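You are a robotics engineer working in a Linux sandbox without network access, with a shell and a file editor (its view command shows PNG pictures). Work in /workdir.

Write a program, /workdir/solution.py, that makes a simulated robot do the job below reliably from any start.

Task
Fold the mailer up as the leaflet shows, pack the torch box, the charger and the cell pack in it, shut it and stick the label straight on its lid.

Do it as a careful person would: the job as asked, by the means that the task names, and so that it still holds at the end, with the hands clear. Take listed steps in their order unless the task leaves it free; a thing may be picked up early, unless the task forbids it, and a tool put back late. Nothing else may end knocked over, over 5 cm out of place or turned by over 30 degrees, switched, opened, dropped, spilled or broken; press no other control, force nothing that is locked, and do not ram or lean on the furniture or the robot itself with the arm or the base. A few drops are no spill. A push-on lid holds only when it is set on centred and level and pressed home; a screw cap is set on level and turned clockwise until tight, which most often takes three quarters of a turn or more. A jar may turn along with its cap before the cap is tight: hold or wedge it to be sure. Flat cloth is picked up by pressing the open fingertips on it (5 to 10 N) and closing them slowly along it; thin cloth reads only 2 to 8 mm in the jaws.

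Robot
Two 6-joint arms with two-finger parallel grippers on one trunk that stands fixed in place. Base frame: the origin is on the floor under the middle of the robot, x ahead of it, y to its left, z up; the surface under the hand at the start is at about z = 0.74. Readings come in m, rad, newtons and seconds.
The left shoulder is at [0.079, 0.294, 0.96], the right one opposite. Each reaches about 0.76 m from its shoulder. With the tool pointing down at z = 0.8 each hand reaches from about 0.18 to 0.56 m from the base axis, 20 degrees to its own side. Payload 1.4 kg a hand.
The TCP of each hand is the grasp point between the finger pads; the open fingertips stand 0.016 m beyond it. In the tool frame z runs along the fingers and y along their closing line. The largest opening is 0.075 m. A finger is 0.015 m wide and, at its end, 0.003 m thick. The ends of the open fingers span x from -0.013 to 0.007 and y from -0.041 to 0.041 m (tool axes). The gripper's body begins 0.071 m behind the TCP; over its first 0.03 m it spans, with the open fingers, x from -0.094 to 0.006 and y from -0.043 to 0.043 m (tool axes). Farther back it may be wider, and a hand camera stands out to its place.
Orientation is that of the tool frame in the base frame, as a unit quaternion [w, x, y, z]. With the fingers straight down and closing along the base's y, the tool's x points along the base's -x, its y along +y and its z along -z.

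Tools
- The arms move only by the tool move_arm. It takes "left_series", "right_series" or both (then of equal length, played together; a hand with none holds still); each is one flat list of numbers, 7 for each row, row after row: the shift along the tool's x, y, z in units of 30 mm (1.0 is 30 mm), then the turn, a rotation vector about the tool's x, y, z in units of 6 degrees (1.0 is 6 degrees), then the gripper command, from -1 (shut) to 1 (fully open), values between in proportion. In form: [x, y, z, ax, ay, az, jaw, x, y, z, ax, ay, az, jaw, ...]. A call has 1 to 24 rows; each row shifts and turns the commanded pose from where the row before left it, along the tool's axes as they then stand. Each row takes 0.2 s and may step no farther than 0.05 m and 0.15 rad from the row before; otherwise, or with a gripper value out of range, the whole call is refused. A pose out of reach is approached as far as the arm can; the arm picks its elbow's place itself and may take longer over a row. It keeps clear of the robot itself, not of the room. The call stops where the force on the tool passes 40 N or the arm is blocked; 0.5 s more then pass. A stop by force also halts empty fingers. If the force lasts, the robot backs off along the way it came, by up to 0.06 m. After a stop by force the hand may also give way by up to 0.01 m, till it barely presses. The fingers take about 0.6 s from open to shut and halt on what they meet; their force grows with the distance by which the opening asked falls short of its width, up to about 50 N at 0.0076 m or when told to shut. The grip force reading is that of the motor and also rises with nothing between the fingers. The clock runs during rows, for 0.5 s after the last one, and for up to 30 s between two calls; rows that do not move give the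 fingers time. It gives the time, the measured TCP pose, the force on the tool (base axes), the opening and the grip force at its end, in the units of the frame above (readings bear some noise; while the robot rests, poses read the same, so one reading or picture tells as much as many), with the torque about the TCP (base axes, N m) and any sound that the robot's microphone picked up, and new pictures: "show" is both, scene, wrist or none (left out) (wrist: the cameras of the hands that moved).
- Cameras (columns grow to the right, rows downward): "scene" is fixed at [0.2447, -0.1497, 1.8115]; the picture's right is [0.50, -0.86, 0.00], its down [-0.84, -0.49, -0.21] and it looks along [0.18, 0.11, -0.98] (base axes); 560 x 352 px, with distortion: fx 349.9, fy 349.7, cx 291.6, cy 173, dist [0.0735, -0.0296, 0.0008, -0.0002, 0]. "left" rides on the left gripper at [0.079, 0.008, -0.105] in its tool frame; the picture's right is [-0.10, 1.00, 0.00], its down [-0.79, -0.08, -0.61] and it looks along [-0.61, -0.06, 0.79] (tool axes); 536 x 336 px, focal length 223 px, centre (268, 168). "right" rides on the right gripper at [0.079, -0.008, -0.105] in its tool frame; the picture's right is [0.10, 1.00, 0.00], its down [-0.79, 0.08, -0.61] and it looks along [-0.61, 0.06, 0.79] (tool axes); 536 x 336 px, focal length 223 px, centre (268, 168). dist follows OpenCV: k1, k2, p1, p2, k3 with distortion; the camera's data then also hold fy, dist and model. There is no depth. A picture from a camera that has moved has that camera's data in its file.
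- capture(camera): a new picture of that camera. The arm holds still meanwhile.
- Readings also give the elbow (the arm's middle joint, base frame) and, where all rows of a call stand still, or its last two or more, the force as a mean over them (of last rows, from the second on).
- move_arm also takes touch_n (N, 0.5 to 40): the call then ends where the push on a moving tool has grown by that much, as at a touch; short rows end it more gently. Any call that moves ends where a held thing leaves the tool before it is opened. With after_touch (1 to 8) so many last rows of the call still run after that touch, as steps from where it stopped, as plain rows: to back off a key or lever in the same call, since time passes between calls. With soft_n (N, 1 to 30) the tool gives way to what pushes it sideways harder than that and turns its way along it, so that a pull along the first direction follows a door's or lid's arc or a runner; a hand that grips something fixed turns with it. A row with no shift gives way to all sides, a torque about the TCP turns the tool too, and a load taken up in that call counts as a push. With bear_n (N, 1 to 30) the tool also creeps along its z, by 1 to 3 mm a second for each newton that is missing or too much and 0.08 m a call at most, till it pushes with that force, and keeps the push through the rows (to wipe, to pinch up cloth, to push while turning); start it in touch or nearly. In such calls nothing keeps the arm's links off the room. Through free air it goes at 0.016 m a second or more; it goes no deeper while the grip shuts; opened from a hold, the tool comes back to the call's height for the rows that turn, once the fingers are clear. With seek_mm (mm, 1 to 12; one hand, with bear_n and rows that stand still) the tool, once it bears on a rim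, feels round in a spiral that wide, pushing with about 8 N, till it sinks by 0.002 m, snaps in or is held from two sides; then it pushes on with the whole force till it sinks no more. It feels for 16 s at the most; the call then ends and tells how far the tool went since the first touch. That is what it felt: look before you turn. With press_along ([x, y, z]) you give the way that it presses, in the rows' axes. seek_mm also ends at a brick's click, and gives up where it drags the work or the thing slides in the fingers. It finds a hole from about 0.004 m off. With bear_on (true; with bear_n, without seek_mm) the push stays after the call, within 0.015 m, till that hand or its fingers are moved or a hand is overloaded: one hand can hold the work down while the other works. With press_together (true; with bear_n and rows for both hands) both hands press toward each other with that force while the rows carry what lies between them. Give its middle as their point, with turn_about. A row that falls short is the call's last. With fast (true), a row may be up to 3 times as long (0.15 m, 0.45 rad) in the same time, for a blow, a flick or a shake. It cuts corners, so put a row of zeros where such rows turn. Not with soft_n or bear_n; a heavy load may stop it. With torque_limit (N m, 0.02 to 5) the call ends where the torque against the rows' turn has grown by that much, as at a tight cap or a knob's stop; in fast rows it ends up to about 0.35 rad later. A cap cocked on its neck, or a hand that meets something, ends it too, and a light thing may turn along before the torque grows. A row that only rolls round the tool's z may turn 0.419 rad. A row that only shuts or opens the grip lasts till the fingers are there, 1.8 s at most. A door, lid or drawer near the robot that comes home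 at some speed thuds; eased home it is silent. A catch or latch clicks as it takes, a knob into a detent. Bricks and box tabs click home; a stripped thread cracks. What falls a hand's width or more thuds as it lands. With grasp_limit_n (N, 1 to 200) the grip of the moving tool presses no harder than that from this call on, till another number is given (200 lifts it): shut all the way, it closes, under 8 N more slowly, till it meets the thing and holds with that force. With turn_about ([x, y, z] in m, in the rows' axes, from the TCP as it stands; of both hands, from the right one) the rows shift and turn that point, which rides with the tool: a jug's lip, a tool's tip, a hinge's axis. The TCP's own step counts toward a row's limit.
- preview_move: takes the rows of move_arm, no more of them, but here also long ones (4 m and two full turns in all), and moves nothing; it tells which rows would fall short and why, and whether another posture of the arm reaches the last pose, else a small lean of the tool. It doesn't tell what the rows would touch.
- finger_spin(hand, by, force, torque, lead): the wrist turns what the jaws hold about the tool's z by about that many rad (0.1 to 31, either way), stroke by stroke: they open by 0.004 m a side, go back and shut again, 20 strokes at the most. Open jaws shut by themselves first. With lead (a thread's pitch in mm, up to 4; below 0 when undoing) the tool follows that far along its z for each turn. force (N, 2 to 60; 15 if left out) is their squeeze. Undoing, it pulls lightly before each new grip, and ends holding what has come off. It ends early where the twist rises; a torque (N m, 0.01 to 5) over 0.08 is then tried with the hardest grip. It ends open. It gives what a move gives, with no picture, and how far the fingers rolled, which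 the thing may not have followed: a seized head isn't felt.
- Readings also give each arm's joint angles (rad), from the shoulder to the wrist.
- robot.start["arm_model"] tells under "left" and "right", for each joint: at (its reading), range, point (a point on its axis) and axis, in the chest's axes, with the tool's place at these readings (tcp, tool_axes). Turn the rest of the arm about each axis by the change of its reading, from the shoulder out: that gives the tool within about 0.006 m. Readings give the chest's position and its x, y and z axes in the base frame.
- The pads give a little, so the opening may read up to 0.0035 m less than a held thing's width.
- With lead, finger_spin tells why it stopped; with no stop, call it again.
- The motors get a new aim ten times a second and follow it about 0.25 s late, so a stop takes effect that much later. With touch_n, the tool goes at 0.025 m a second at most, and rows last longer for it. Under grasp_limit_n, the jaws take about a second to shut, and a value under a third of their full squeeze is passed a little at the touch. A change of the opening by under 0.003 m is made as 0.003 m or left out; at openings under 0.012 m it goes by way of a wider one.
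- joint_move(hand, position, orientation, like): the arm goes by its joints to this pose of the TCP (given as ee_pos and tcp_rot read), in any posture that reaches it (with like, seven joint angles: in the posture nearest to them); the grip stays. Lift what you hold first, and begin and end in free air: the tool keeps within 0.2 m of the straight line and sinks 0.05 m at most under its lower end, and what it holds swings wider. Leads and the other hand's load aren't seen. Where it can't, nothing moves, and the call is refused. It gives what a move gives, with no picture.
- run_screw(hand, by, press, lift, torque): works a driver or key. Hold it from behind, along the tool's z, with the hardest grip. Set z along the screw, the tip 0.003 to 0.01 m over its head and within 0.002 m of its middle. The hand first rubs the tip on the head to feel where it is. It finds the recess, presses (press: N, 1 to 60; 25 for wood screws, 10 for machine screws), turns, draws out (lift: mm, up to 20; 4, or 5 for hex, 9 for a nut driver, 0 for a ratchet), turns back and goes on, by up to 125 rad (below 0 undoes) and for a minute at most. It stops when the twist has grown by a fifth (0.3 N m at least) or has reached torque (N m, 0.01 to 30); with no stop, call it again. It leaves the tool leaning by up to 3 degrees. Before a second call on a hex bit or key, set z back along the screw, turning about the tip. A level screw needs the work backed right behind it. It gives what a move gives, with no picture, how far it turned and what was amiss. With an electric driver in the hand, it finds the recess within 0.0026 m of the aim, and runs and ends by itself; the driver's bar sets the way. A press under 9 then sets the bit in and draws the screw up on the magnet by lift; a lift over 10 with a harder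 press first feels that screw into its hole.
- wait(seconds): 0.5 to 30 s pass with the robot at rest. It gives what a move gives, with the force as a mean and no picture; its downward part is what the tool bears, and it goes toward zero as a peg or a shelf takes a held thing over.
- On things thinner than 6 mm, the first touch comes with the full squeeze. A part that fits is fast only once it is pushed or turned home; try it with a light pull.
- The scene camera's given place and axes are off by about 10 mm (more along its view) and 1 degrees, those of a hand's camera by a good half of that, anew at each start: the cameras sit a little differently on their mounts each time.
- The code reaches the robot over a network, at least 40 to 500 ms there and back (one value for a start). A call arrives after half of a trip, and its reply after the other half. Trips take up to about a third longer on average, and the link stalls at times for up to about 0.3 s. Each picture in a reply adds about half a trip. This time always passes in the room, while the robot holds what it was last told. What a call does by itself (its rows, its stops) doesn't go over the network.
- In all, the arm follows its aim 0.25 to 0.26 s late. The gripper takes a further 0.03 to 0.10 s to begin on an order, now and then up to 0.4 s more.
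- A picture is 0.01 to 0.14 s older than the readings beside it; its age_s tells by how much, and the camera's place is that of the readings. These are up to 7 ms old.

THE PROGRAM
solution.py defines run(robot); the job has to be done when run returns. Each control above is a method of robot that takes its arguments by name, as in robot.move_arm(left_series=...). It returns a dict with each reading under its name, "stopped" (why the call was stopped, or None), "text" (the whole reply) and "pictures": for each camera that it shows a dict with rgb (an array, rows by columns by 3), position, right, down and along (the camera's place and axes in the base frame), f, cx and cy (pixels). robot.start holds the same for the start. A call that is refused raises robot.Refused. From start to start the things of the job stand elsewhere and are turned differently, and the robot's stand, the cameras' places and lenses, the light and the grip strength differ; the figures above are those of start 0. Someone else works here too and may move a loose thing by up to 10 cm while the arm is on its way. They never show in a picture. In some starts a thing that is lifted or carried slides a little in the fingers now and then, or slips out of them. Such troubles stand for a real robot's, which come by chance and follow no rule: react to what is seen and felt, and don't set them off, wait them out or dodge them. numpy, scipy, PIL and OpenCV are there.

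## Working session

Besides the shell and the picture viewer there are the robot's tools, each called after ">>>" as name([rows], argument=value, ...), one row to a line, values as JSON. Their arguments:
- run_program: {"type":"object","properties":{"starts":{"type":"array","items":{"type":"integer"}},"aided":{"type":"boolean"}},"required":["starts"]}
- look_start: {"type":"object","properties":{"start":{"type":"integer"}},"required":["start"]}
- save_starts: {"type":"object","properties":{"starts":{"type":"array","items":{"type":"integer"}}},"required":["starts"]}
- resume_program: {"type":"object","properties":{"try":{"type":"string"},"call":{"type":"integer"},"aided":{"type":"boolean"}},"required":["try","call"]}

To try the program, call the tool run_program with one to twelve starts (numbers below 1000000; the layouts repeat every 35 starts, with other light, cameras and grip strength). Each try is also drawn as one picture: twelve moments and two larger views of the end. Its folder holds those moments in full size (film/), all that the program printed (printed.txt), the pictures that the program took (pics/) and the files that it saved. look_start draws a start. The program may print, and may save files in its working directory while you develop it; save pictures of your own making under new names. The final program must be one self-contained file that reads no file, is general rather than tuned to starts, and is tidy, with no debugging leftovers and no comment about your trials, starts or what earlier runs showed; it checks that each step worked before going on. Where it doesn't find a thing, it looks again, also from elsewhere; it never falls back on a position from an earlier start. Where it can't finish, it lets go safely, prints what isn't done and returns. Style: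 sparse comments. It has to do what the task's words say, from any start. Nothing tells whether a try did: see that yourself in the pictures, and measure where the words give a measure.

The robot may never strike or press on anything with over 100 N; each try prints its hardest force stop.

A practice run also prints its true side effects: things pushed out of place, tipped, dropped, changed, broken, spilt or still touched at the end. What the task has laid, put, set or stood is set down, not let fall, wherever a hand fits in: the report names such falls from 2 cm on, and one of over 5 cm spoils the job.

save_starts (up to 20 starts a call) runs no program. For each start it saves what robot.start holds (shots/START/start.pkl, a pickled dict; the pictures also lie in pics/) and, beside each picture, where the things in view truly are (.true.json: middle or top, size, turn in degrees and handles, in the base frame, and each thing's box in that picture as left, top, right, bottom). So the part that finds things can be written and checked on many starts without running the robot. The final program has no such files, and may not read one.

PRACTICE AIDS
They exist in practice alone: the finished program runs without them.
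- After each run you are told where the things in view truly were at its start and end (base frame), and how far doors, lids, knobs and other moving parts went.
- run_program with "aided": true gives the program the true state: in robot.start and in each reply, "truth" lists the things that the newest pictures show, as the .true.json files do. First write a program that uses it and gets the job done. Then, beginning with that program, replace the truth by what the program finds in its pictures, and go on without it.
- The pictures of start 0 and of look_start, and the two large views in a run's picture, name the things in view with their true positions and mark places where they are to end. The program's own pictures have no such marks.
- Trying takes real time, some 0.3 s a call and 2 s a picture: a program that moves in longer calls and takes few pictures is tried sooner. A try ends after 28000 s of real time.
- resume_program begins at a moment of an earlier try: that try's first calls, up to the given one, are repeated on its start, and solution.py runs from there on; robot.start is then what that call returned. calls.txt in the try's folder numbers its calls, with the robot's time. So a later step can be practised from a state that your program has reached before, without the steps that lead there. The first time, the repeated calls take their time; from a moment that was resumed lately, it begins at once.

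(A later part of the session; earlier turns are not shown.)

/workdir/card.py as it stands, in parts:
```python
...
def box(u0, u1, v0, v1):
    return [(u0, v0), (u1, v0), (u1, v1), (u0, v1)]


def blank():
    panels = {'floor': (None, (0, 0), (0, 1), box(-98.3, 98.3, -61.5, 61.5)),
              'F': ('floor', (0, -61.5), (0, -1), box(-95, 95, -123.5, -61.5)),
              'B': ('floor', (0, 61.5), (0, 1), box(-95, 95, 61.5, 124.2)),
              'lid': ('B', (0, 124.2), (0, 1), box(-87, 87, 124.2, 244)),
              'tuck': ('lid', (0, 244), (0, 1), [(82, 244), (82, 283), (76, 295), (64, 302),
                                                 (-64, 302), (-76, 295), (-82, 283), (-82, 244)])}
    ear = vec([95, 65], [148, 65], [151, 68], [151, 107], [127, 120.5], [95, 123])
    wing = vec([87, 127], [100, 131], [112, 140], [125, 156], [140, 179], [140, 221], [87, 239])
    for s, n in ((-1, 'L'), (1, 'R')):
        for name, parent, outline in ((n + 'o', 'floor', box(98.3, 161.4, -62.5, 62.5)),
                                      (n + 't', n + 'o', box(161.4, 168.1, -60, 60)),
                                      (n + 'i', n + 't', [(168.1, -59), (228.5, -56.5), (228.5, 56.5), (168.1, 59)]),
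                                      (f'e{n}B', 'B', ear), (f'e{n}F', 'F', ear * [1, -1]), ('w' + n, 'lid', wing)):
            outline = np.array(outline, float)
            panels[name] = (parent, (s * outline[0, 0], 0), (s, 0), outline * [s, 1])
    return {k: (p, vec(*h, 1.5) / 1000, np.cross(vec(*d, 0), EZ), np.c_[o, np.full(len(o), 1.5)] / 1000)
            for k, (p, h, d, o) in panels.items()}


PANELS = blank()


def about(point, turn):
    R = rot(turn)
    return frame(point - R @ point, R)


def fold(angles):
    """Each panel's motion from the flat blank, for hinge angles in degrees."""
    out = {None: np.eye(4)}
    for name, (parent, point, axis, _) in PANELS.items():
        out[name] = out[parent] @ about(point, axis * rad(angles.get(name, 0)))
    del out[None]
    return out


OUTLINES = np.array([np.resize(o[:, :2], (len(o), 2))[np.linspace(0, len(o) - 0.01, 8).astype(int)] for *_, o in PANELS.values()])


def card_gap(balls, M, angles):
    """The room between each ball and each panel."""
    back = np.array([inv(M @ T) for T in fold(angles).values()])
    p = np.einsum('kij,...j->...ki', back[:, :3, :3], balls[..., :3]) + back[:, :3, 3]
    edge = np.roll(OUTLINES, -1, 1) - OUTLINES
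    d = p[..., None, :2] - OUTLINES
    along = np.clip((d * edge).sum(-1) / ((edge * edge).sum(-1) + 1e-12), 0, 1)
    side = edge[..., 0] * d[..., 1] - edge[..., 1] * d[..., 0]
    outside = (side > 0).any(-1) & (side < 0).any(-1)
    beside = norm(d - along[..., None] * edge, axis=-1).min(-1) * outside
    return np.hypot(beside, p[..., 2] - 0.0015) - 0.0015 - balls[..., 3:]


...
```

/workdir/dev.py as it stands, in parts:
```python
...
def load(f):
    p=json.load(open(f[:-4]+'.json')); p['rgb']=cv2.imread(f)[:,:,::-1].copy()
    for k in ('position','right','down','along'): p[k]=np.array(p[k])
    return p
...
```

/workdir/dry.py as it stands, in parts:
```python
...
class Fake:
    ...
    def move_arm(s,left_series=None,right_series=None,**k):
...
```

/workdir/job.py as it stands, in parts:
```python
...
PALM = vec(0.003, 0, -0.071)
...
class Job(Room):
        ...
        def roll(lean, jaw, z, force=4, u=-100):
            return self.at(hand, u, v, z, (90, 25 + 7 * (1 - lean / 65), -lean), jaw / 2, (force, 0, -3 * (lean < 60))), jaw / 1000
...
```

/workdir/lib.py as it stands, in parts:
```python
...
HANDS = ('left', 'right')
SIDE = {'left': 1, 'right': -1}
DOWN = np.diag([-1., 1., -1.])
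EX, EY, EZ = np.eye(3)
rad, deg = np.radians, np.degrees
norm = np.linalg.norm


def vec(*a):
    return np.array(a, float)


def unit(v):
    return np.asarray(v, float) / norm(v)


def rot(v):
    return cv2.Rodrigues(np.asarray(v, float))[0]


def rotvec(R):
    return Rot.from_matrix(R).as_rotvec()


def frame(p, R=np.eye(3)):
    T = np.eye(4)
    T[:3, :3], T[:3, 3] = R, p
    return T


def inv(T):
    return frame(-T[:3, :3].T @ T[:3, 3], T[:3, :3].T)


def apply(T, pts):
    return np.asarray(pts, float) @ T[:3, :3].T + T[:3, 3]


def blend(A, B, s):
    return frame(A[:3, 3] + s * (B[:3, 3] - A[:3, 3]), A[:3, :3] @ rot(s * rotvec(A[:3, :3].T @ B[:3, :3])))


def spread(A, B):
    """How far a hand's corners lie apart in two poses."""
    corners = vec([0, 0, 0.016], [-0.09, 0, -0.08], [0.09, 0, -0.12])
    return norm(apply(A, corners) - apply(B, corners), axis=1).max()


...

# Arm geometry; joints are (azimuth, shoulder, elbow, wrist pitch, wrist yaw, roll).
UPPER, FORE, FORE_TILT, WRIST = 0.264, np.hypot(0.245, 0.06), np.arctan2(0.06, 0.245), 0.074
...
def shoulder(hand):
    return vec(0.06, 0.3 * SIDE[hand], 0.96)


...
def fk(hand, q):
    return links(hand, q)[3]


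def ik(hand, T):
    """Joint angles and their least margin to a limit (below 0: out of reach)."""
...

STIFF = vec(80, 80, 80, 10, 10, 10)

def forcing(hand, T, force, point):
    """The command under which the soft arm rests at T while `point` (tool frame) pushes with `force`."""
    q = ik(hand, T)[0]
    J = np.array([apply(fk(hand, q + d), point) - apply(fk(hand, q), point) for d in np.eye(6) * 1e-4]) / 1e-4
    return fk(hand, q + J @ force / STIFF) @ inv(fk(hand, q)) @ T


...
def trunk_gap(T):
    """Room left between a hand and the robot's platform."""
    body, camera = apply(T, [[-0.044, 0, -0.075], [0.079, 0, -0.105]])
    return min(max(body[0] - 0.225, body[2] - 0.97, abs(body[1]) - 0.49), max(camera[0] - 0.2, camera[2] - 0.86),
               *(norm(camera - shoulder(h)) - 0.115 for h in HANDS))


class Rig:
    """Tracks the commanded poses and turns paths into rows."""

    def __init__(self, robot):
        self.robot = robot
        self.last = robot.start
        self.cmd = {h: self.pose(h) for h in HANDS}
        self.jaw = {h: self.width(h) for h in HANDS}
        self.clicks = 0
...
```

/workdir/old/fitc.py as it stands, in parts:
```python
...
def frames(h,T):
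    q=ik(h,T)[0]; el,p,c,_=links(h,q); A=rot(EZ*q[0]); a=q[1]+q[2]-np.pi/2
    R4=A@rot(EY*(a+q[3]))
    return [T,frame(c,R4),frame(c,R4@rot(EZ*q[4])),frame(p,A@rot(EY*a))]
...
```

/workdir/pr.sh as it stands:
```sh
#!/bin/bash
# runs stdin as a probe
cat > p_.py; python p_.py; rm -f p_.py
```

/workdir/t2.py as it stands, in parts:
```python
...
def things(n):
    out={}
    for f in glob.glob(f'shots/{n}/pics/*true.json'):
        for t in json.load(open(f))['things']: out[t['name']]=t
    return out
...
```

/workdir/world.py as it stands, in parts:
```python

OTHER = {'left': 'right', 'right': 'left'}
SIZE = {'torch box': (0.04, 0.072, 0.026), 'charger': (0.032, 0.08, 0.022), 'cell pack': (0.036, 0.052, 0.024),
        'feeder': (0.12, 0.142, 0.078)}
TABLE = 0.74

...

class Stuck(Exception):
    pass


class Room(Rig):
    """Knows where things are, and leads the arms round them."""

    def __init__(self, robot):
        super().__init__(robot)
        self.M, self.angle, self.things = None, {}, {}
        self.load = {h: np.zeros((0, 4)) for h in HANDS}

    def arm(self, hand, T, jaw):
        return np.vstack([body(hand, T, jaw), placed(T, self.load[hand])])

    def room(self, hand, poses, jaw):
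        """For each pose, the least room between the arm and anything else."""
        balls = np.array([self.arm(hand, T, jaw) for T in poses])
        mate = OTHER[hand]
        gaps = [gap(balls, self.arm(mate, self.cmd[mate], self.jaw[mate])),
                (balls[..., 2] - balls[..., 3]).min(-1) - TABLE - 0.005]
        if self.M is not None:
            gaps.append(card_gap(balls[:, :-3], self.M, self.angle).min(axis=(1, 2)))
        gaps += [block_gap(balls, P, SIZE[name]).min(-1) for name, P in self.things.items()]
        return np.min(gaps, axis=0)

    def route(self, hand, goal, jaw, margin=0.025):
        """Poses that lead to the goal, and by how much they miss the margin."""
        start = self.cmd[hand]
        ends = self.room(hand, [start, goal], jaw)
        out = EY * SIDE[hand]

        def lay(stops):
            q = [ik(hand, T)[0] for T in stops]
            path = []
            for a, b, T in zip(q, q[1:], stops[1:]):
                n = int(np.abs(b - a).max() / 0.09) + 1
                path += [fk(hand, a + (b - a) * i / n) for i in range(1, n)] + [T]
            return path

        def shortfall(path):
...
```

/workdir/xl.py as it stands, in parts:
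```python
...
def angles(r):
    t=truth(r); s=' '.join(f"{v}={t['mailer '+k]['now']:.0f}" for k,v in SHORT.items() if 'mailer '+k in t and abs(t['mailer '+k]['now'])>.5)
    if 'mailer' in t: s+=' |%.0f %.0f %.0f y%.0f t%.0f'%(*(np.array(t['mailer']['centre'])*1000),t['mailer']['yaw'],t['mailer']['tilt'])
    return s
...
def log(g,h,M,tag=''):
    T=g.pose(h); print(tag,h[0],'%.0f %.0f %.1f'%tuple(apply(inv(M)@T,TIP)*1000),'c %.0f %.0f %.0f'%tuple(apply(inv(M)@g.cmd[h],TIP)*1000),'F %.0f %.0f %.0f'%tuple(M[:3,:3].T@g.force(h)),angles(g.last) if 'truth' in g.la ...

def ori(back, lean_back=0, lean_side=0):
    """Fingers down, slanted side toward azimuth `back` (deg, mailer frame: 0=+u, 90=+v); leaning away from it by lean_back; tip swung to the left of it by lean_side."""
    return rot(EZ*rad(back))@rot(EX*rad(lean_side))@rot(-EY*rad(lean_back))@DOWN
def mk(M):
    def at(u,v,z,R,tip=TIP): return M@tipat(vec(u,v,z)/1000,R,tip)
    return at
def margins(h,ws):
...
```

View /workdir/v/m.png

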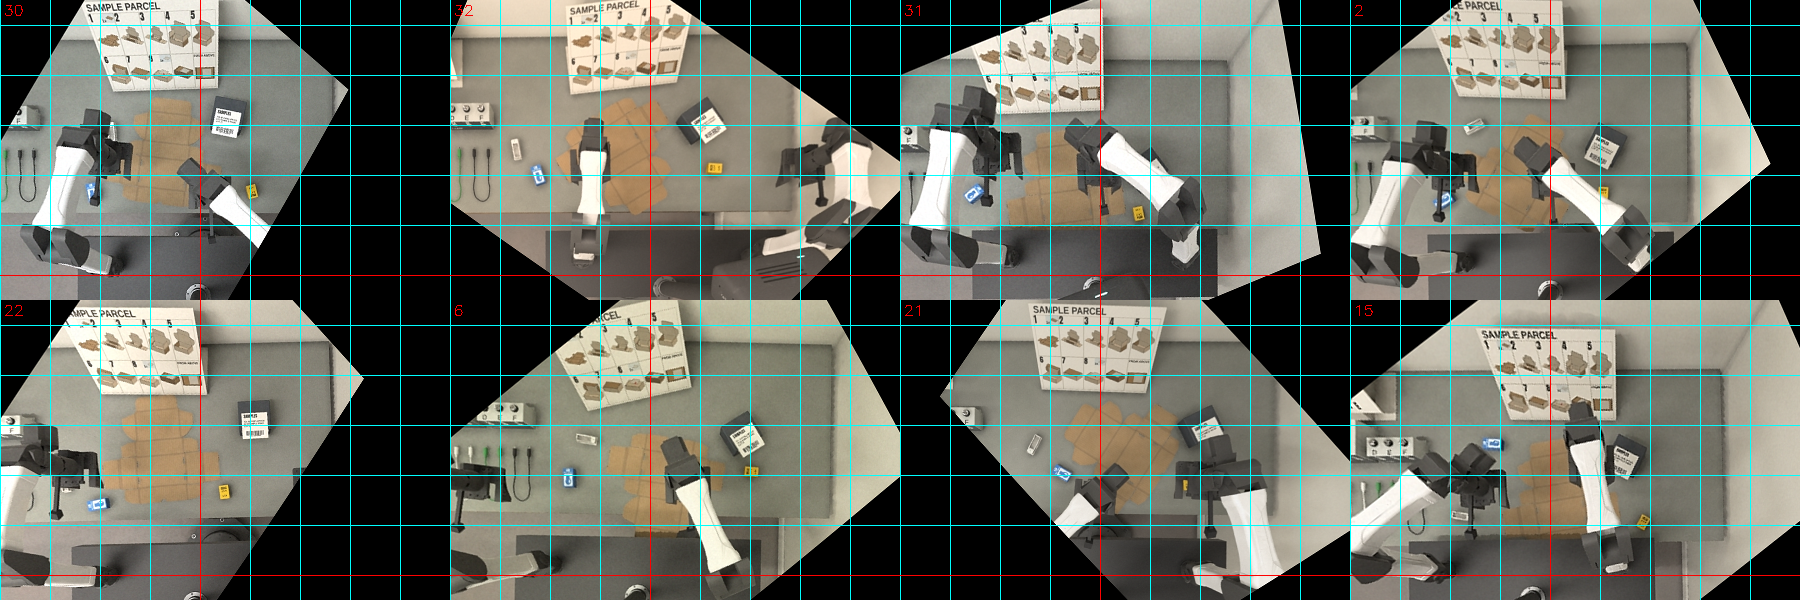

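```bash
cd /workdir; mkdir -p old/v1 && cp lib.py card.py world.py see.py xl.py job.py old/v1/
python - <<'E'
s=open('lib.py').read()
head=s[:s.index('class Rig:')]
head=head.replace('''def spread(A, B):''','''def about(point, turn):
    R = rot(turn)
    return frame(point - R @ point, R)


def twist(x):
    return frame(x[:3], rot(x[3:6]))


def flat(x, y, yaw, z=TABLE):
    return frame([x, y, z], rot(EZ * yaw))


def heading(T):
    return np.arctan2(T[1, 0], T[0, 0])


def spread(A, B):''')
head=head.replace("DOWN = np.diag","OTHER = {'left': 'right', 'right': 'left'}\nTABLE = 0.74\nTIP, PALM = np.array([0.003, 0, 0.016]), np.array([0.003, 0, -0.071])\nDOWN = np.diag")
head=head.replace("norm = np.linalg.norm\n","norm = np.linalg.norm\ncv2.setNumThreads(1)\n")
head=head.replace('''STIFF = vec(''','''def mounting(hand, flaws):
    return frame(flaws[6:9]) @ about(shoulder(hand), flaws[9:12])


def bent(hand, T, change):
    """The pose T with the joints changed."""
    q = ik(hand, T)[0]
    return fk(hand, q + change) @ inv(fk(hand, q)) @ T


STIFF = vec(''')
head=head.replace("    return fk(hand, q + J @ force / STIFF) @ inv(fk(hand, q)) @ T\n","    return bent(hand, T, J @ force / STIFF)\n")
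head=head.replace('''# Arm geometry;''','''def ori(back, lean_back=0, lean_side=0):
    """Fingers down with their slanted side toward `back`, then swung toward it and to its left (degrees)."""
    return rot(EZ * rad(back)) @ rot(EX * rad(lean_side)) @ rot(-EY * rad(lean_back)) @ DOWN


# Arm geometry;''')
rig='''class Stuck(Exception):
    pass


class Rig:
    """Leads the hands by their true poses; `flaws` are the joints' offsets and the shift of each arm's foot."""

    def __init__(self, robot):
        self.robot, self.clicks = robot, 0
        self.note(robot.start)
        self.flaws = {h: np.zeros(12) for h in HANDS}
        self.cmd = {h: self.pose(h) for h in HANDS}
        self.jaw = {h: self.width(h) for h in HANDS}

    def note(self, reply):
        self.last, self.pictures = reply, dict(reply.get('pictures') or {})
        self.clicks += sum(line.count('click') for line in reply['text'].splitlines() if 'heard' in line)
        return reply

    def wait(self, seconds):
        return self.note(self.robot.wait(seconds=seconds))

    def reading(self, hand):
        w, x, y, z = self.last[hand + '_tcp_rot']
        return frame(self.last[hand + '_ee_pos'], Rot.from_quat([x, y, z, w]).as_matrix())

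    def truly(self, hand, T):
        return mounting(hand, self.flaws[hand]) @ bent(hand, T, self.flaws[hand][:6])

    def as_read(self, hand, T):
        return bent(hand, inv(mounting(hand, self.flaws[hand])) @ T, -self.flaws[hand][:6])

    def pose(self, hand):
        return self.truly(hand, self.reading(hand))

    def reach(self, hand, T):
        T = self.as_read(hand, T)
        return min(trunk_gap(T), ik(hand, T)[1] / 5)

    def width(self, hand):
        return self.last[hand + '_width']

    def force(self, hand):
        return np.array(self.last[hand + '_ft_force'])

    def play(self, paths, show=None, tries=2, **options):
        """paths: hand -> equally long lists of (pose, opening)."""
        n = len(next(iter(paths.values())))
        size = int(np.ceil(n / np.ceil(n / 24)))
        for i in range(0, n, size):
            call = dict(options)
            for hand, path in paths.items():
                rows, T = [], self.as_read(hand, self.cmd[hand])
                for U, jaw in path[i:i + size]:
                    D = inv(T) @ self.as_read(hand, U)
                    shift, turn = D[:3, 3], rotvec(D[:3, :3])
                    step = np.r_[shift, turn] / max(1, norm(shift) / 0.049, norm(turn) / 0.149)
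                    rows += [*(step[:3] / 0.03), *(deg(step[3:]) / 6), np.clip(jaw / 0.0375 - 1, -1, 1)]
                    T = T @ twist(step)
                call[hand + '_series'] = [float(v) for v in rows]
                self.cmd[hand], self.jaw[hand] = U, jaw
            if show and i + size >= n:
                call['show'] = show
            self.note(self.robot.move_arm(**call))
            if self.last['stopped']:
                self.cmd = {h: self.pose(h) for h in HANDS}
                break
            if 'short by' in self.last['text']:
                off = sum(np.array([spread(T, self.pose(h)) for T, _ in path[i:i + size]]) for h, path in paths.items())
                done = i + len(off) - int(np.argmin(off[::-1]))
                for hand, path in paths.items():
                    self.cmd[hand], self.jaw[hand] = path[done - 1]
                if done < n and tries:
                    return self.play({h: path[done:] for h, path in paths.items()}, show, tries - 1, **options)
                break
        return self.last

    def move(self, step=0.03, turn=0.12, rest=0, show=None, left=None, right=None, **options):
        """Straight legs through waypoints, each a pose or (pose, opening); two hands keep in step."""
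        ways = {h: w if isinstance(w, list) else [w] for h, w in (('left', left), ('right', right)) if w is not None}
        now = {h: (self.cmd[h], self.jaw[h]) for h in ways}
        paths = {h: [] for h in ways}
        for k in range(max(map(len, ways.values()))):
            goal, n = {}, 1
            for h, w in ways.items():
                g = w[min(k, len(w) - 1)]
                goal[h] = g if isinstance(g, tuple) else (g, now[h][1])
                D = inv(now[h][0]) @ goal[h][0]
                n = max(n, int(np.ceil(max(norm(D[:3, 3]) / step, norm(rotvec(D[:3, :3])) / turn))))
            for h in ways:
                paths[h] += [(blend(now[h][0], goal[h][0], (i + 1) / n), goal[h][1]) for i in range(n)]
            now = goal
        for h in ways:
            paths[h] += [now[h]] * rest
        return self.play(paths, show, **options)

    def go(self, hand, way, **options):
        return self.move(**{hand: way}, **options)
'''
open('lib.py','w').write(head+rig)
s=open('card.py').read()
s=s.replace("'floor': (None, (0, 0), (0, 1),","'floor': (None, (0, 61.5), (0, -1),")
s=s.replace('''def about(point, turn):
    R = rot(turn)
    return frame(point - R @ point, R)


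''','')
s=s.replace("PANELS = blank()\n","PANELS = blank()\nNAMES = list(PANELS)\n")
s=s.replace('''OUTLINES = np.array([np.resize(o[:, :2], (len(o), 2))[np.linspace(0, len(o) - 0.01, 8).astype(int)] for *_, o in PANELS.values()])
''','''def frames(M, angles):
    return M @ np.array(list(fold(angles).values()))


CORNERS = np.array([o[np.linspace(0, len(o) - 0.01, 8).astype(int)] for *_, o in PANELS.values()])
OUTLINES = CORNERS[..., :2]
''')
s=s.replace("back = np.array([inv(M @ T) for T in fold(angles).values()])","back = np.linalg.inv(frames(M, angles))")
open('card.py','w').write(s)
E
cat > see.py <<'E'


SLOTS = [np.array(box(87.5, 93, 19, 45)) * [a, b] / 1000 for a in (-1, 1) for b in (-1, 1)]


def rim(spacing=0.007):
    """Points along the panels' edges: place, way out, panel, and whether they border a slot."""
    out = []
    loops = [(k, PANELS[name][3][:, :2], 1) for k, name in enumerate(NAMES)] + [(0, slot, -1) for slot in SLOTS]
    for k, loop, sign in loops:
        for a, b in zip(loop, np.roll(loop, -1, 0)):
            n, normal = int(norm(b - a) / spacing), unit([b[1] - a[1], a[0] - b[0], 0])
            normal *= sign * np.sign(normal[:2] @ (a - loop.mean(0)))
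            out += [[*(a + (b - a) * (i + 0.5) / n), 0.0015, *normal, k, sign < 0] for i in range(n)]
    out = np.array(out)
    return out[:, :3], out[:, 3:6], out[:, 6].astype(int), out[:, 7] > 0


def lineage(name):
    return [name] + lineage(PANELS[name][0]) if name else []


RIM, RIM_OUT, RIM_PANEL, RIM_SLOT = rim()
CARRIES = np.array([[hinge in lineage(name) for hinge in NAMES] for name in NAMES])
WINDING = np.sign(np.cross(CORNERS, np.roll(CORNERS, -1, 1))[..., 2].sum(1))
HINGE_POINTS, HINGE_AXES = (np.array([panel[k] for panel in PANELS.values()]) for k in (1, 2))


def turned(F, v):
    return np.einsum('nij,nj->ni', F[:, :3, :3], v)


def strike(G, rays, which=slice(None)):
    """The depth at which each ray meets each panel; G holds the panels' frames as the camera sees them."""
    G = G[which]
    V = CORNERS[which] @ G[:, :3, :3].transpose(0, 2, 1) + G[:, None, :3, 3]
    height = (V[:, 0] * G[:, :3, 2]).sum(1)
    sides = np.cross(V, np.roll(V, -1, 1)) * (np.sign(height) * WINDING[which])[:, None, None]
    inside = (np.float32(sides.reshape(-1, 3)) @ rays.T).reshape(len(G), 8, -1).min(1) >= 0
    return np.where(inside, np.float32(height[:, None]) / (np.float32(G[:, :3, 2]) @ rays.T + 1e-9), np.inf)


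def colour_cast(picture):
    """log(red / blue) of grey things."""
    rgb = cv2.GaussianBlur(np.float32(picture['rgb']) + 1, (0, 0), 1.5)
    hue = np.log(rgb[..., 0] / rgb[..., 2])[rgb.mean(2) > 70]
    low = np.percentile(hue, 15)
    return np.median(hue[(hue > low - 0.1) & (hue < low + 0.17)])


def pose_of(picture):
    U, _, V = np.linalg.svd(np.c_[picture['right'], picture['down'], picture['along']])
    return frame(picture['position'], U @ V)


class Shot:
    """A picture whose camera stands at T; `arms` are balls that may hide things in it."""

    def __init__(self, picture, T, cast, arms=()):
        self.T, self.rgb = T, np.float32(picture['rgb']) + 1
        self.f, self.centre = vec(picture['f'], picture.get('fy', picture['f'])), vec(picture['cx'], picture['cy']) - 0.5
        self.dist = vec(*picture.get('dist', [0] * 5))
        self.soft = cv2.GaussianBlur(self.rgb, (0, 0), 0.8)
        self.light = self.rgb.mean(2)
        self.tan = self.rgb[..., 0] - self.rgb[..., 2] * np.float32(np.exp(cast))
        self.hue = np.log(self.soft[..., 0] / self.soft[..., 2]) - np.float32(cast)
        self.card = np.float32((self.hue > 0.22) & (self.hue < 0.8) & (self.light > 20))
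        self.arms = np.zeros(self.light.shape, np.uint8)
        for ball in arms:
            c = apply(inv(T), ball[:3])
            if c[2] > 2.2 * ball[3] and norm(c[:2]) < 1.6 * c[2]:
                cv2.circle(self.arms, tuple(int(v) for v in self.pixel(c)), int(self.f[0] * (ball[3] + 0.003) / c[2]) + 1, 1, -1)
        dark = np.uint8(self.soft.mean(2) < 0.55 * np.percentile(self.light, 60)) * (self.card == 0)
        self.hidden = np.float32(cv2.morphologyEx(dark, cv2.MORPH_OPEN, np.ones((5, 5))) | self.arms) * (1 - self.card)

    def pixel(self, c):
        x = c[..., :2] / np.maximum(c[..., 2:], 0.005)
        k1, k2, p1, p2, _ = self.dist
        r, a, b = np.minimum((x * x).sum(-1, keepdims=True), 2), x[..., :1], x[..., 1:]
        skew = np.concatenate([2 * p1 * a * b + p2 * (r + 2 * a * a), p1 * (r + 2 * b * b) + 2 * p2 * a * b], -1)
        return (x * (1 + k1 * r + k2 * r * r) + skew) * self.f + self.centre

    def project(self, X):
        return self.pixel(apply(inv(self.T), X))

    def rays(self, px):
        K = vec([self.f[0], 0, self.centre[0]], [0, self.f[1], self.centre[1]], [0, 0, 1])
        x = cv2.undistortPoints(np.reshape(px, (-1, 1, 2)).astype(float), K, self.dist)[:, 0]
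        return np.float32(np.c_[x, np.ones(len(x))])

    def ground(self, px, z):
        """Where pixels meet the level z."""
        d = self.rays(px) @ self.T[:3, :3].T
        return self.T[:3, 3] + d * ((z - self.T[2, 3]) / np.minimum(d[:, 2:], -0.02))

    def sample(self, image, px, outside=np.nan):
        px = np.float32(px).reshape(len(px), -1, 2)
        return cv2.remap(np.float32(image), px, None, cv2.INTER_LINEAR, borderValue=outside)

    def grid(self, F):
        """Rays round the mailer: whether each shows card (1), something else (-1) or an arm (0), and how bright."""
        size = np.array(self.light.shape[::-1])
        px = np.clip(self.project(np.vstack([apply(T, c) for T, c in zip(F, CORNERS)])), 0, size - 1)
        low, high = px.min(0), px.max(0)
        low, high = np.maximum(low - 0.3 * (high - low) - 10, 0), np.minimum(high + 0.3 * (high - low) + 10, size - 1)
        step = max(2, int(np.sqrt(np.prod(high - low) / 4500)))
        px = np.mgrid[int(low[0]):int(high[0]):step, int(low[1]):int(high[1]):step].reshape(2, -1)
        vote = cv2.blur(2 * self.card - 1 + self.hidden, (step, step))[px[1], px[0]]
        keep = (np.abs(vote) > 0.05) | (np.arange(len(vote)) == 0)
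        return self.rays(px.T[keep]), vote[keep], np.log(cv2.blur(self.light, (step, step))[px[1], px[0]][keep])

    def edges(self, G):
        """The rim points in view: panel, place, pixel, normal in the picture, and whether no card lies behind."""
        P = G[RIM_PANEL]
        X, out, up = turned(P, RIM) + P[:, :3, 3], turned(P, RIM_OUT), P[:, :3, 2]
        facing = -(up * X).sum(1) / norm(X, axis=1)
        X = X + up * (0.0015 * np.sign(facing) * np.where((out * X).sum(1) < 0, 0.5, 1))[:, None]
        px, size = self.pixel(X), np.array(self.light.shape[::-1])
        i = np.flatnonzero((np.abs(facing) > 0.12) & (X[:, 2] > 0.03) & (px > 4).all(1) & (px < size - 5).all(1))
        if not len(i):
            return i, X[i], px[i], px[i], i > 0
        X, out, up, px, panel = X[i], out[i], up[i], px[i], RIM_PANEL[i]
        along = self.pixel(X + 0.001 * np.cross(up, out)) - px
        normal = along[:, ::-1] * [1, -1] / norm(along, axis=1, keepdims=True)
        normal *= np.sign((normal * (self.pixel(X + 0.001 * out) - px)).sum(1, keepdims=True))
        inner, outer = (strike(G, self.rays(px + normal * s)) for s in (-2, 3))
        free = np.isinf(outer.min(0)) | RIM_SLOT[i]
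        behind = G[outer.argmin(0)]
        apart = np.abs(((X - behind[:, :3, 3]) * behind[:, :3, 2]).sum(1) - 0.0015) > 0.008
        creased = np.abs((behind[:, :3, 2] * up).sum(1)) < 0.9
        keep = (inner.argmin(0) == panel) & np.isfinite(inner.min(0)) & (free | (apart | creased) & (outer.min(0) > X[:, 2] - 0.008))
        return panel[keep], X[keep], px[keep], normal[keep], free[keep]

    def seek(self, px, normal, free, span):
        """How far along its normal each edge lies in the picture, and how much to trust that."""
        s = np.arange(-span - 5, span + 5.1, 0.5)
        line = px[:, None] + s[:, None] * normal[:, None]
        beside = normal[:, None, ::-1] * [1, -1]
        tan, light = (sum(self.sample(image, line + k * beside) for k in (-1, 0, 1)) / 3 for image in (self.tan, self.light))
        card, clear = self.sample(self.card, line, 0), 1 - self.sample(self.hidden, line, 1)

        def at(a, k):
            return a[:, 10 + k:a.shape[1] - 10 + k]
        outline = (at(tan, -3) - at(tan, 3)) / (0.38 * at(light, -6)) * at(card, -5) * at(clear, 6) * at(clear, 10)
        outline *= at(tan, 5) < 0.6 * at(tan, -5)
        shade = 2 * np.abs(np.log(at(light, -3) / at(light, 3))) * at(card, -6) * at(card, 8)
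        strength = np.nan_to_num(np.where(free[:, None], outline, shade))
        peak = (strength[:, 1:-1] >= strength[:, :-2]) & (strength[:, 1:-1] >= strength[:, 2:])
        score = np.minimum(strength[:, 1:-1], 0.6) * peak * np.exp(-0.7 * (s[11:-11] / span) ** 2)
        j, n = score.argmax(1) + 1, np.arange(len(px))
        a, b, c = strength[n, j - 1], strength[n, j], strength[n, j + 1]
        trust = np.where(free, b > 0.4, 0.3 * (b > 0.22)) * (score.max(1) > 0)
        return s[j + 10] + 0.25 * (a - c) / np.minimum(a - 2 * b + c, -1e-6), trust


class Fit:
    """Fits the mailer to pictures. Unknowns: its shift and turn, each hinge (rad), and each camera's twist."""
    SIZE = 3 + len(NAMES)

    def __init__(self, shots, M, angles, doubt):
        self.shots, self.M0, self.doubt = shots, M, doubt
        self.angles0 = np.array([angles.get(name, 0) for name in NAMES])
        self.x = np.zeros(len(doubt))
        self.grids = [shot.grid(frames(M, angles)) for shot in shots]

    def mailer(self, x=None):
        x = self.x if x is None else x
        return self.M0 @ flat(*x[:3], 0), dict(zip(NAMES, self.angles0 + deg(x[3:self.SIZE])))

    def views(self, x):
        F = frames(*self.mailer(x))
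        return [inv(shot.T @ twist(t)) @ F for shot, t in zip(self.shots, x[self.SIZE:].reshape(-1, 6))]

    def likeness(self, depths):
        """Card is to be covered, and each panel evenly lit."""
        total = 0
        for depth, (_, vote, light) in zip(depths, self.grids):
            hit = np.isfinite(depth.min(0))
            on = hit & (vote > 0.7)
            panel, light = depth[:, on].argmin(0), light[on]
            mean = np.bincount(panel, light, len(NAMES)) / np.maximum(np.bincount(panel, None, len(NAMES)), 1)
            total += vote[hit].sum() - 0.6 * np.minimum((light - mean[panel]) ** 2 / 0.09, 1).sum()
        return total

    def scan(self, k, scale):
        """Tries one unknown over its range."""
        moved = CARRIES[:, k - 3] if 3 <= k < self.SIZE else slice(None)
        depths = [strike(G, grid[0]) for G, grid in zip(self.views(self.x), self.grids)]
        best = (-np.inf, 0)
        for value in self.x[k] + np.linspace(-2.4, 2.4, 13) * scale * self.doubt[k]:
            x = np.where(np.arange(len(self.x)) == k, value, self.x)
            for depth, G, grid in zip(depths, self.views(x), self.grids):
                depth[moved] = strike(G, grid[0], moved)
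            best = max(best, (self.likeness(depths) - 2 * (value / self.doubt[k]) ** 2, value))
        self.x[k] = best[1]

    def refine(self, span):
        """One Gauss-Newton round on the edges found within `span` pixels."""
        rows, offsets, trusts, self.support = [], [], [], []
        for n, (shot, G) in enumerate(zip(self.shots, self.views(self.x))):
            panel, X, px, normal, free = shot.edges(G)
            if not len(panel):
                continue
            offset, trust = shot.seek(px, normal, free, span)
            slope = np.stack([((shot.pixel(X + 1e-4 * e) - px) * normal).sum(1) for e in np.eye(3)], 1) / 1e-4
            moment = np.cross(X, slope)
            M = inv(shot.T @ twist(self.x[self.SIZE + 6 * n:])) @ self.mailer()[0]
            axes = np.vstack([M[:3, 2], turned(G, HINGE_AXES)])
            points = np.vstack([M[:3, 3], turned(G, HINGE_POINTS) + G[:, :3, 3]])
            J = np.zeros((len(X), len(self.x)))
            J[:, :2] = slope @ M[:3, :2]
            J[:, 2:self.SIZE] = moment @ axes.T + slope @ np.cross(points, axes).T
            J[:, 3:self.SIZE] *= CARRIES[panel]
            J[:, self.SIZE + 6 * n:][:, :6] = -np.c_[slope, moment]
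            rows.append(J), offsets.append(offset), trusts.append(trust)
            self.support.append(((trust == 1) & (np.abs(offset) < 1.5))[free & (shot.sample(shot.hidden, px + 4 * normal)[:, 0] < 0.1)])
        prior = np.diag(np.maximum(self.doubt, 1e-6) ** -2.)
        self.H, step = 0 * prior, np.zeros(len(self.x))
        if rows:
            J, offset, trust = np.vstack(rows), np.concatenate(offsets), np.concatenate(trusts)
            for width in np.geomspace(span / 2, max(0.5, span / 5), 6):
                weight = 0.25 * trust / (1 + ((offset - J @ step) / width) ** 2) ** 2 / width ** 2
                self.H = J.T @ (J * weight[:, None])
                step = np.linalg.solve(self.H + prior, J.T @ (weight * offset) - prior @ self.x)
        self.x += step
        self.error = np.sqrt(np.diag(np.linalg.inv(self.H + prior)))

    def solve(self):
        coarse = np.r_[0.003, 0.003, 0.02, [0.08] * len(NAMES), ([0.1] * 3 + [0.03] * 3) * len(self.shots)]
        for scale in (1, 0.5, 0.25):
            for k in np.flatnonzero(self.doubt * scale > coarse / 2):
                self.scan(k, scale)
        for span in (12, 8, 5, 3, 3):
            self.refine(span)
        support = np.concatenate(self.support + [np.zeros(1)])
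        self.found, self.quality = support.sum(), support.mean()
        return self
E
python - <<'E'
s=open('/workdir/world.py').read()
print(s.count('reach('))
E
```

```text
4
```

```bash
cd /workdir; cat > dev.py <<'E'
import json,pickle,glob,sys,os,time
os.environ['OMP_NUM_THREADS']=os.environ['OPENBLAS_NUM_THREADS']='1'
for _f in ('lib.py','card.py','see.py'): exec(compile(open(_f).read(),_f,'exec'))
np.set_printoptions(precision=4,suppress=True,linewidth=170)
def load(f):
    p=json.load(open(f[:-4]+'.json')); p['rgb']=cv2.imread(f)[:,:,::-1].copy()
    for k in ('position','right','down','along'): p[k]=np.array(p[k])
    return p
def records(path):
    with open(path,'rb') as f:
        while True:
            try: yield pickle.load(f)
            except (EOFError,pickle.UnpicklingError): break
def replies(run):
    out=list(records(f'runs/{run}/replies.pkl'))
    for r in out:
        for p in r['pictures'].values(): p['rgb']=cv2.imdecode(p['rgb'],1)
    return out
def truth(r): return {t['name']:t for t in (r['truth']['things'] if isinstance(r['truth'],dict) else r['truth'])}
def trueM(r):
    t=truth(r)['mailer']; return flat(*t['centre'][:2],rad(t['yaw']))
def overlay(shot,G=None):
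    im=np.uint8(shot.rgb-1)[:,:,::-1].copy()
    if G is not None:
        panel,X,px,n,free=shot.edges(G)
        if len(panel):
            d,w=shot.seek(px,n,free,3)
            for p,r,ww,f in zip(px,d,w,free): cv2.circle(im,tuple(int(round(v)) for v in p),1,((0,255,0) if f else (0,255,255)) if ww and abs(r)<1.5 else (0,0,255) if f else (255,0,0),-1)
    return im
def sheet(ims,cols,name='v/m.png',scale=1):
    ims=[cv2.resize(i,(int(536*scale),int(336*scale)),interpolation=cv2.INTER_AREA) for i in ims]
    ims+=[ims[0]*0]*(-len(ims)%cols)
    cv2.imwrite(name,np.vstack([np.hstack(ims[i:i+cols]) for i in range(0,len(ims),cols)]))
E
./pr.sh <<'E'
from dev import *
bad=[]
for run in ('098_start1','098_start18','098_start26','097_start9','097_start22','097_start16'):
    R=replies(run); casts={c:colour_cast(p) for c,p in R[0]['pictures'].items()}; M=trueM(R[1]); out=[]; t0=time.time()
    for r in R:
        if 'mailer' in truth(r): M=trueM(r)
        if r['tag']!='view': continue
        for c,p in r['pictures'].items():
            if c=='scene': continue
            s=Shot(p,pose_of(p),casts[c])
            f=Fit([s],flat(.012,-.012,.02,0)@M,{},np.r_[np.zeros(20),[.02]*3,[.06]*3]).solve()
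            out.append('%d/%.2f'%(f.found,f.quality))
            if f.quality<.6: bad.append(overlay(s,f.views(f.x)[0]))
    print(run,'%.2fs'%((time.time()-t0)/len(out)),*out)
print(len(bad))
if bad: sheet(bad[:9],3)
E
```

```text
098_start1 0.13s 123/0.91 119/0.91 210/0.93 111/0.97 136/0.88 93/0.88 142/0.85 184/0.91 101/0.81 112/0.81 97/0.88 112/0.85 50/0.77 141/0.91 162/0.94 154/0.89 136/0.94 141/0.87 149/0.81 124/0.87 174/0.96 157/0.75 110/0.87 106/0.95 102/0.86 189/0.81 55/0.36 142/0.80
098_start18 0.12s 144/0.92 99/0.90 176/0.91 104/0.90 174/0.86 123/0.91 192/0.92 100/0.82 157/0.96 123/0.93 92/0.93 92/0.82 67/0.93 120/0.89 153/0.85 138/0.93 114/0.85 130/0.92 156/0.83 97/0.80 147/0.93 81/0.53 124/0.90 174/0.95 78/0.71 172/0.81 179/0.85 140/0.83
098_start26 0.15s 178/0.88 139/0.96 112/0.81 176/0.79 131/0.92 100/0.81 124/0.84 163/0.95 131/0.94 144/0.85 122/0.94 123/0.85 152/0.85 99/0.86 149/0.91 157/0.93 142/0.88 180/0.92 151/0.73 205/0.89 160/0.91 74/0.94 43/0.53 153/0.94 209/0.81 118/0.82 119/0.87 173/0.82
097_start9 0.16s 116/0.89 115/0.84 116/0.72 163/0.87 161/0.90 150/0.88 73/0.80 147/0.87 149/0.87 21/0.13 186/0.93 9/0.05 140/0.89 185/0.89
097_start22 0.16s 156/0.90 115/0.85 100/0.91 166/0.95 146/0.91 147/0.92 114/0.92 98/0.74 112/0.85 176/0.93 194/0.95 158/0.89 152/0.90 141/0.78
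097_start16 0.16s 140/0.93 108/0.93 175/0.92 145/0.91 140/0.90 173/0.84 133/0.78 90/0.81 102/0.75 129/0.88 144/0.69 138/0.93 114/0.86 161/0.88
5
```

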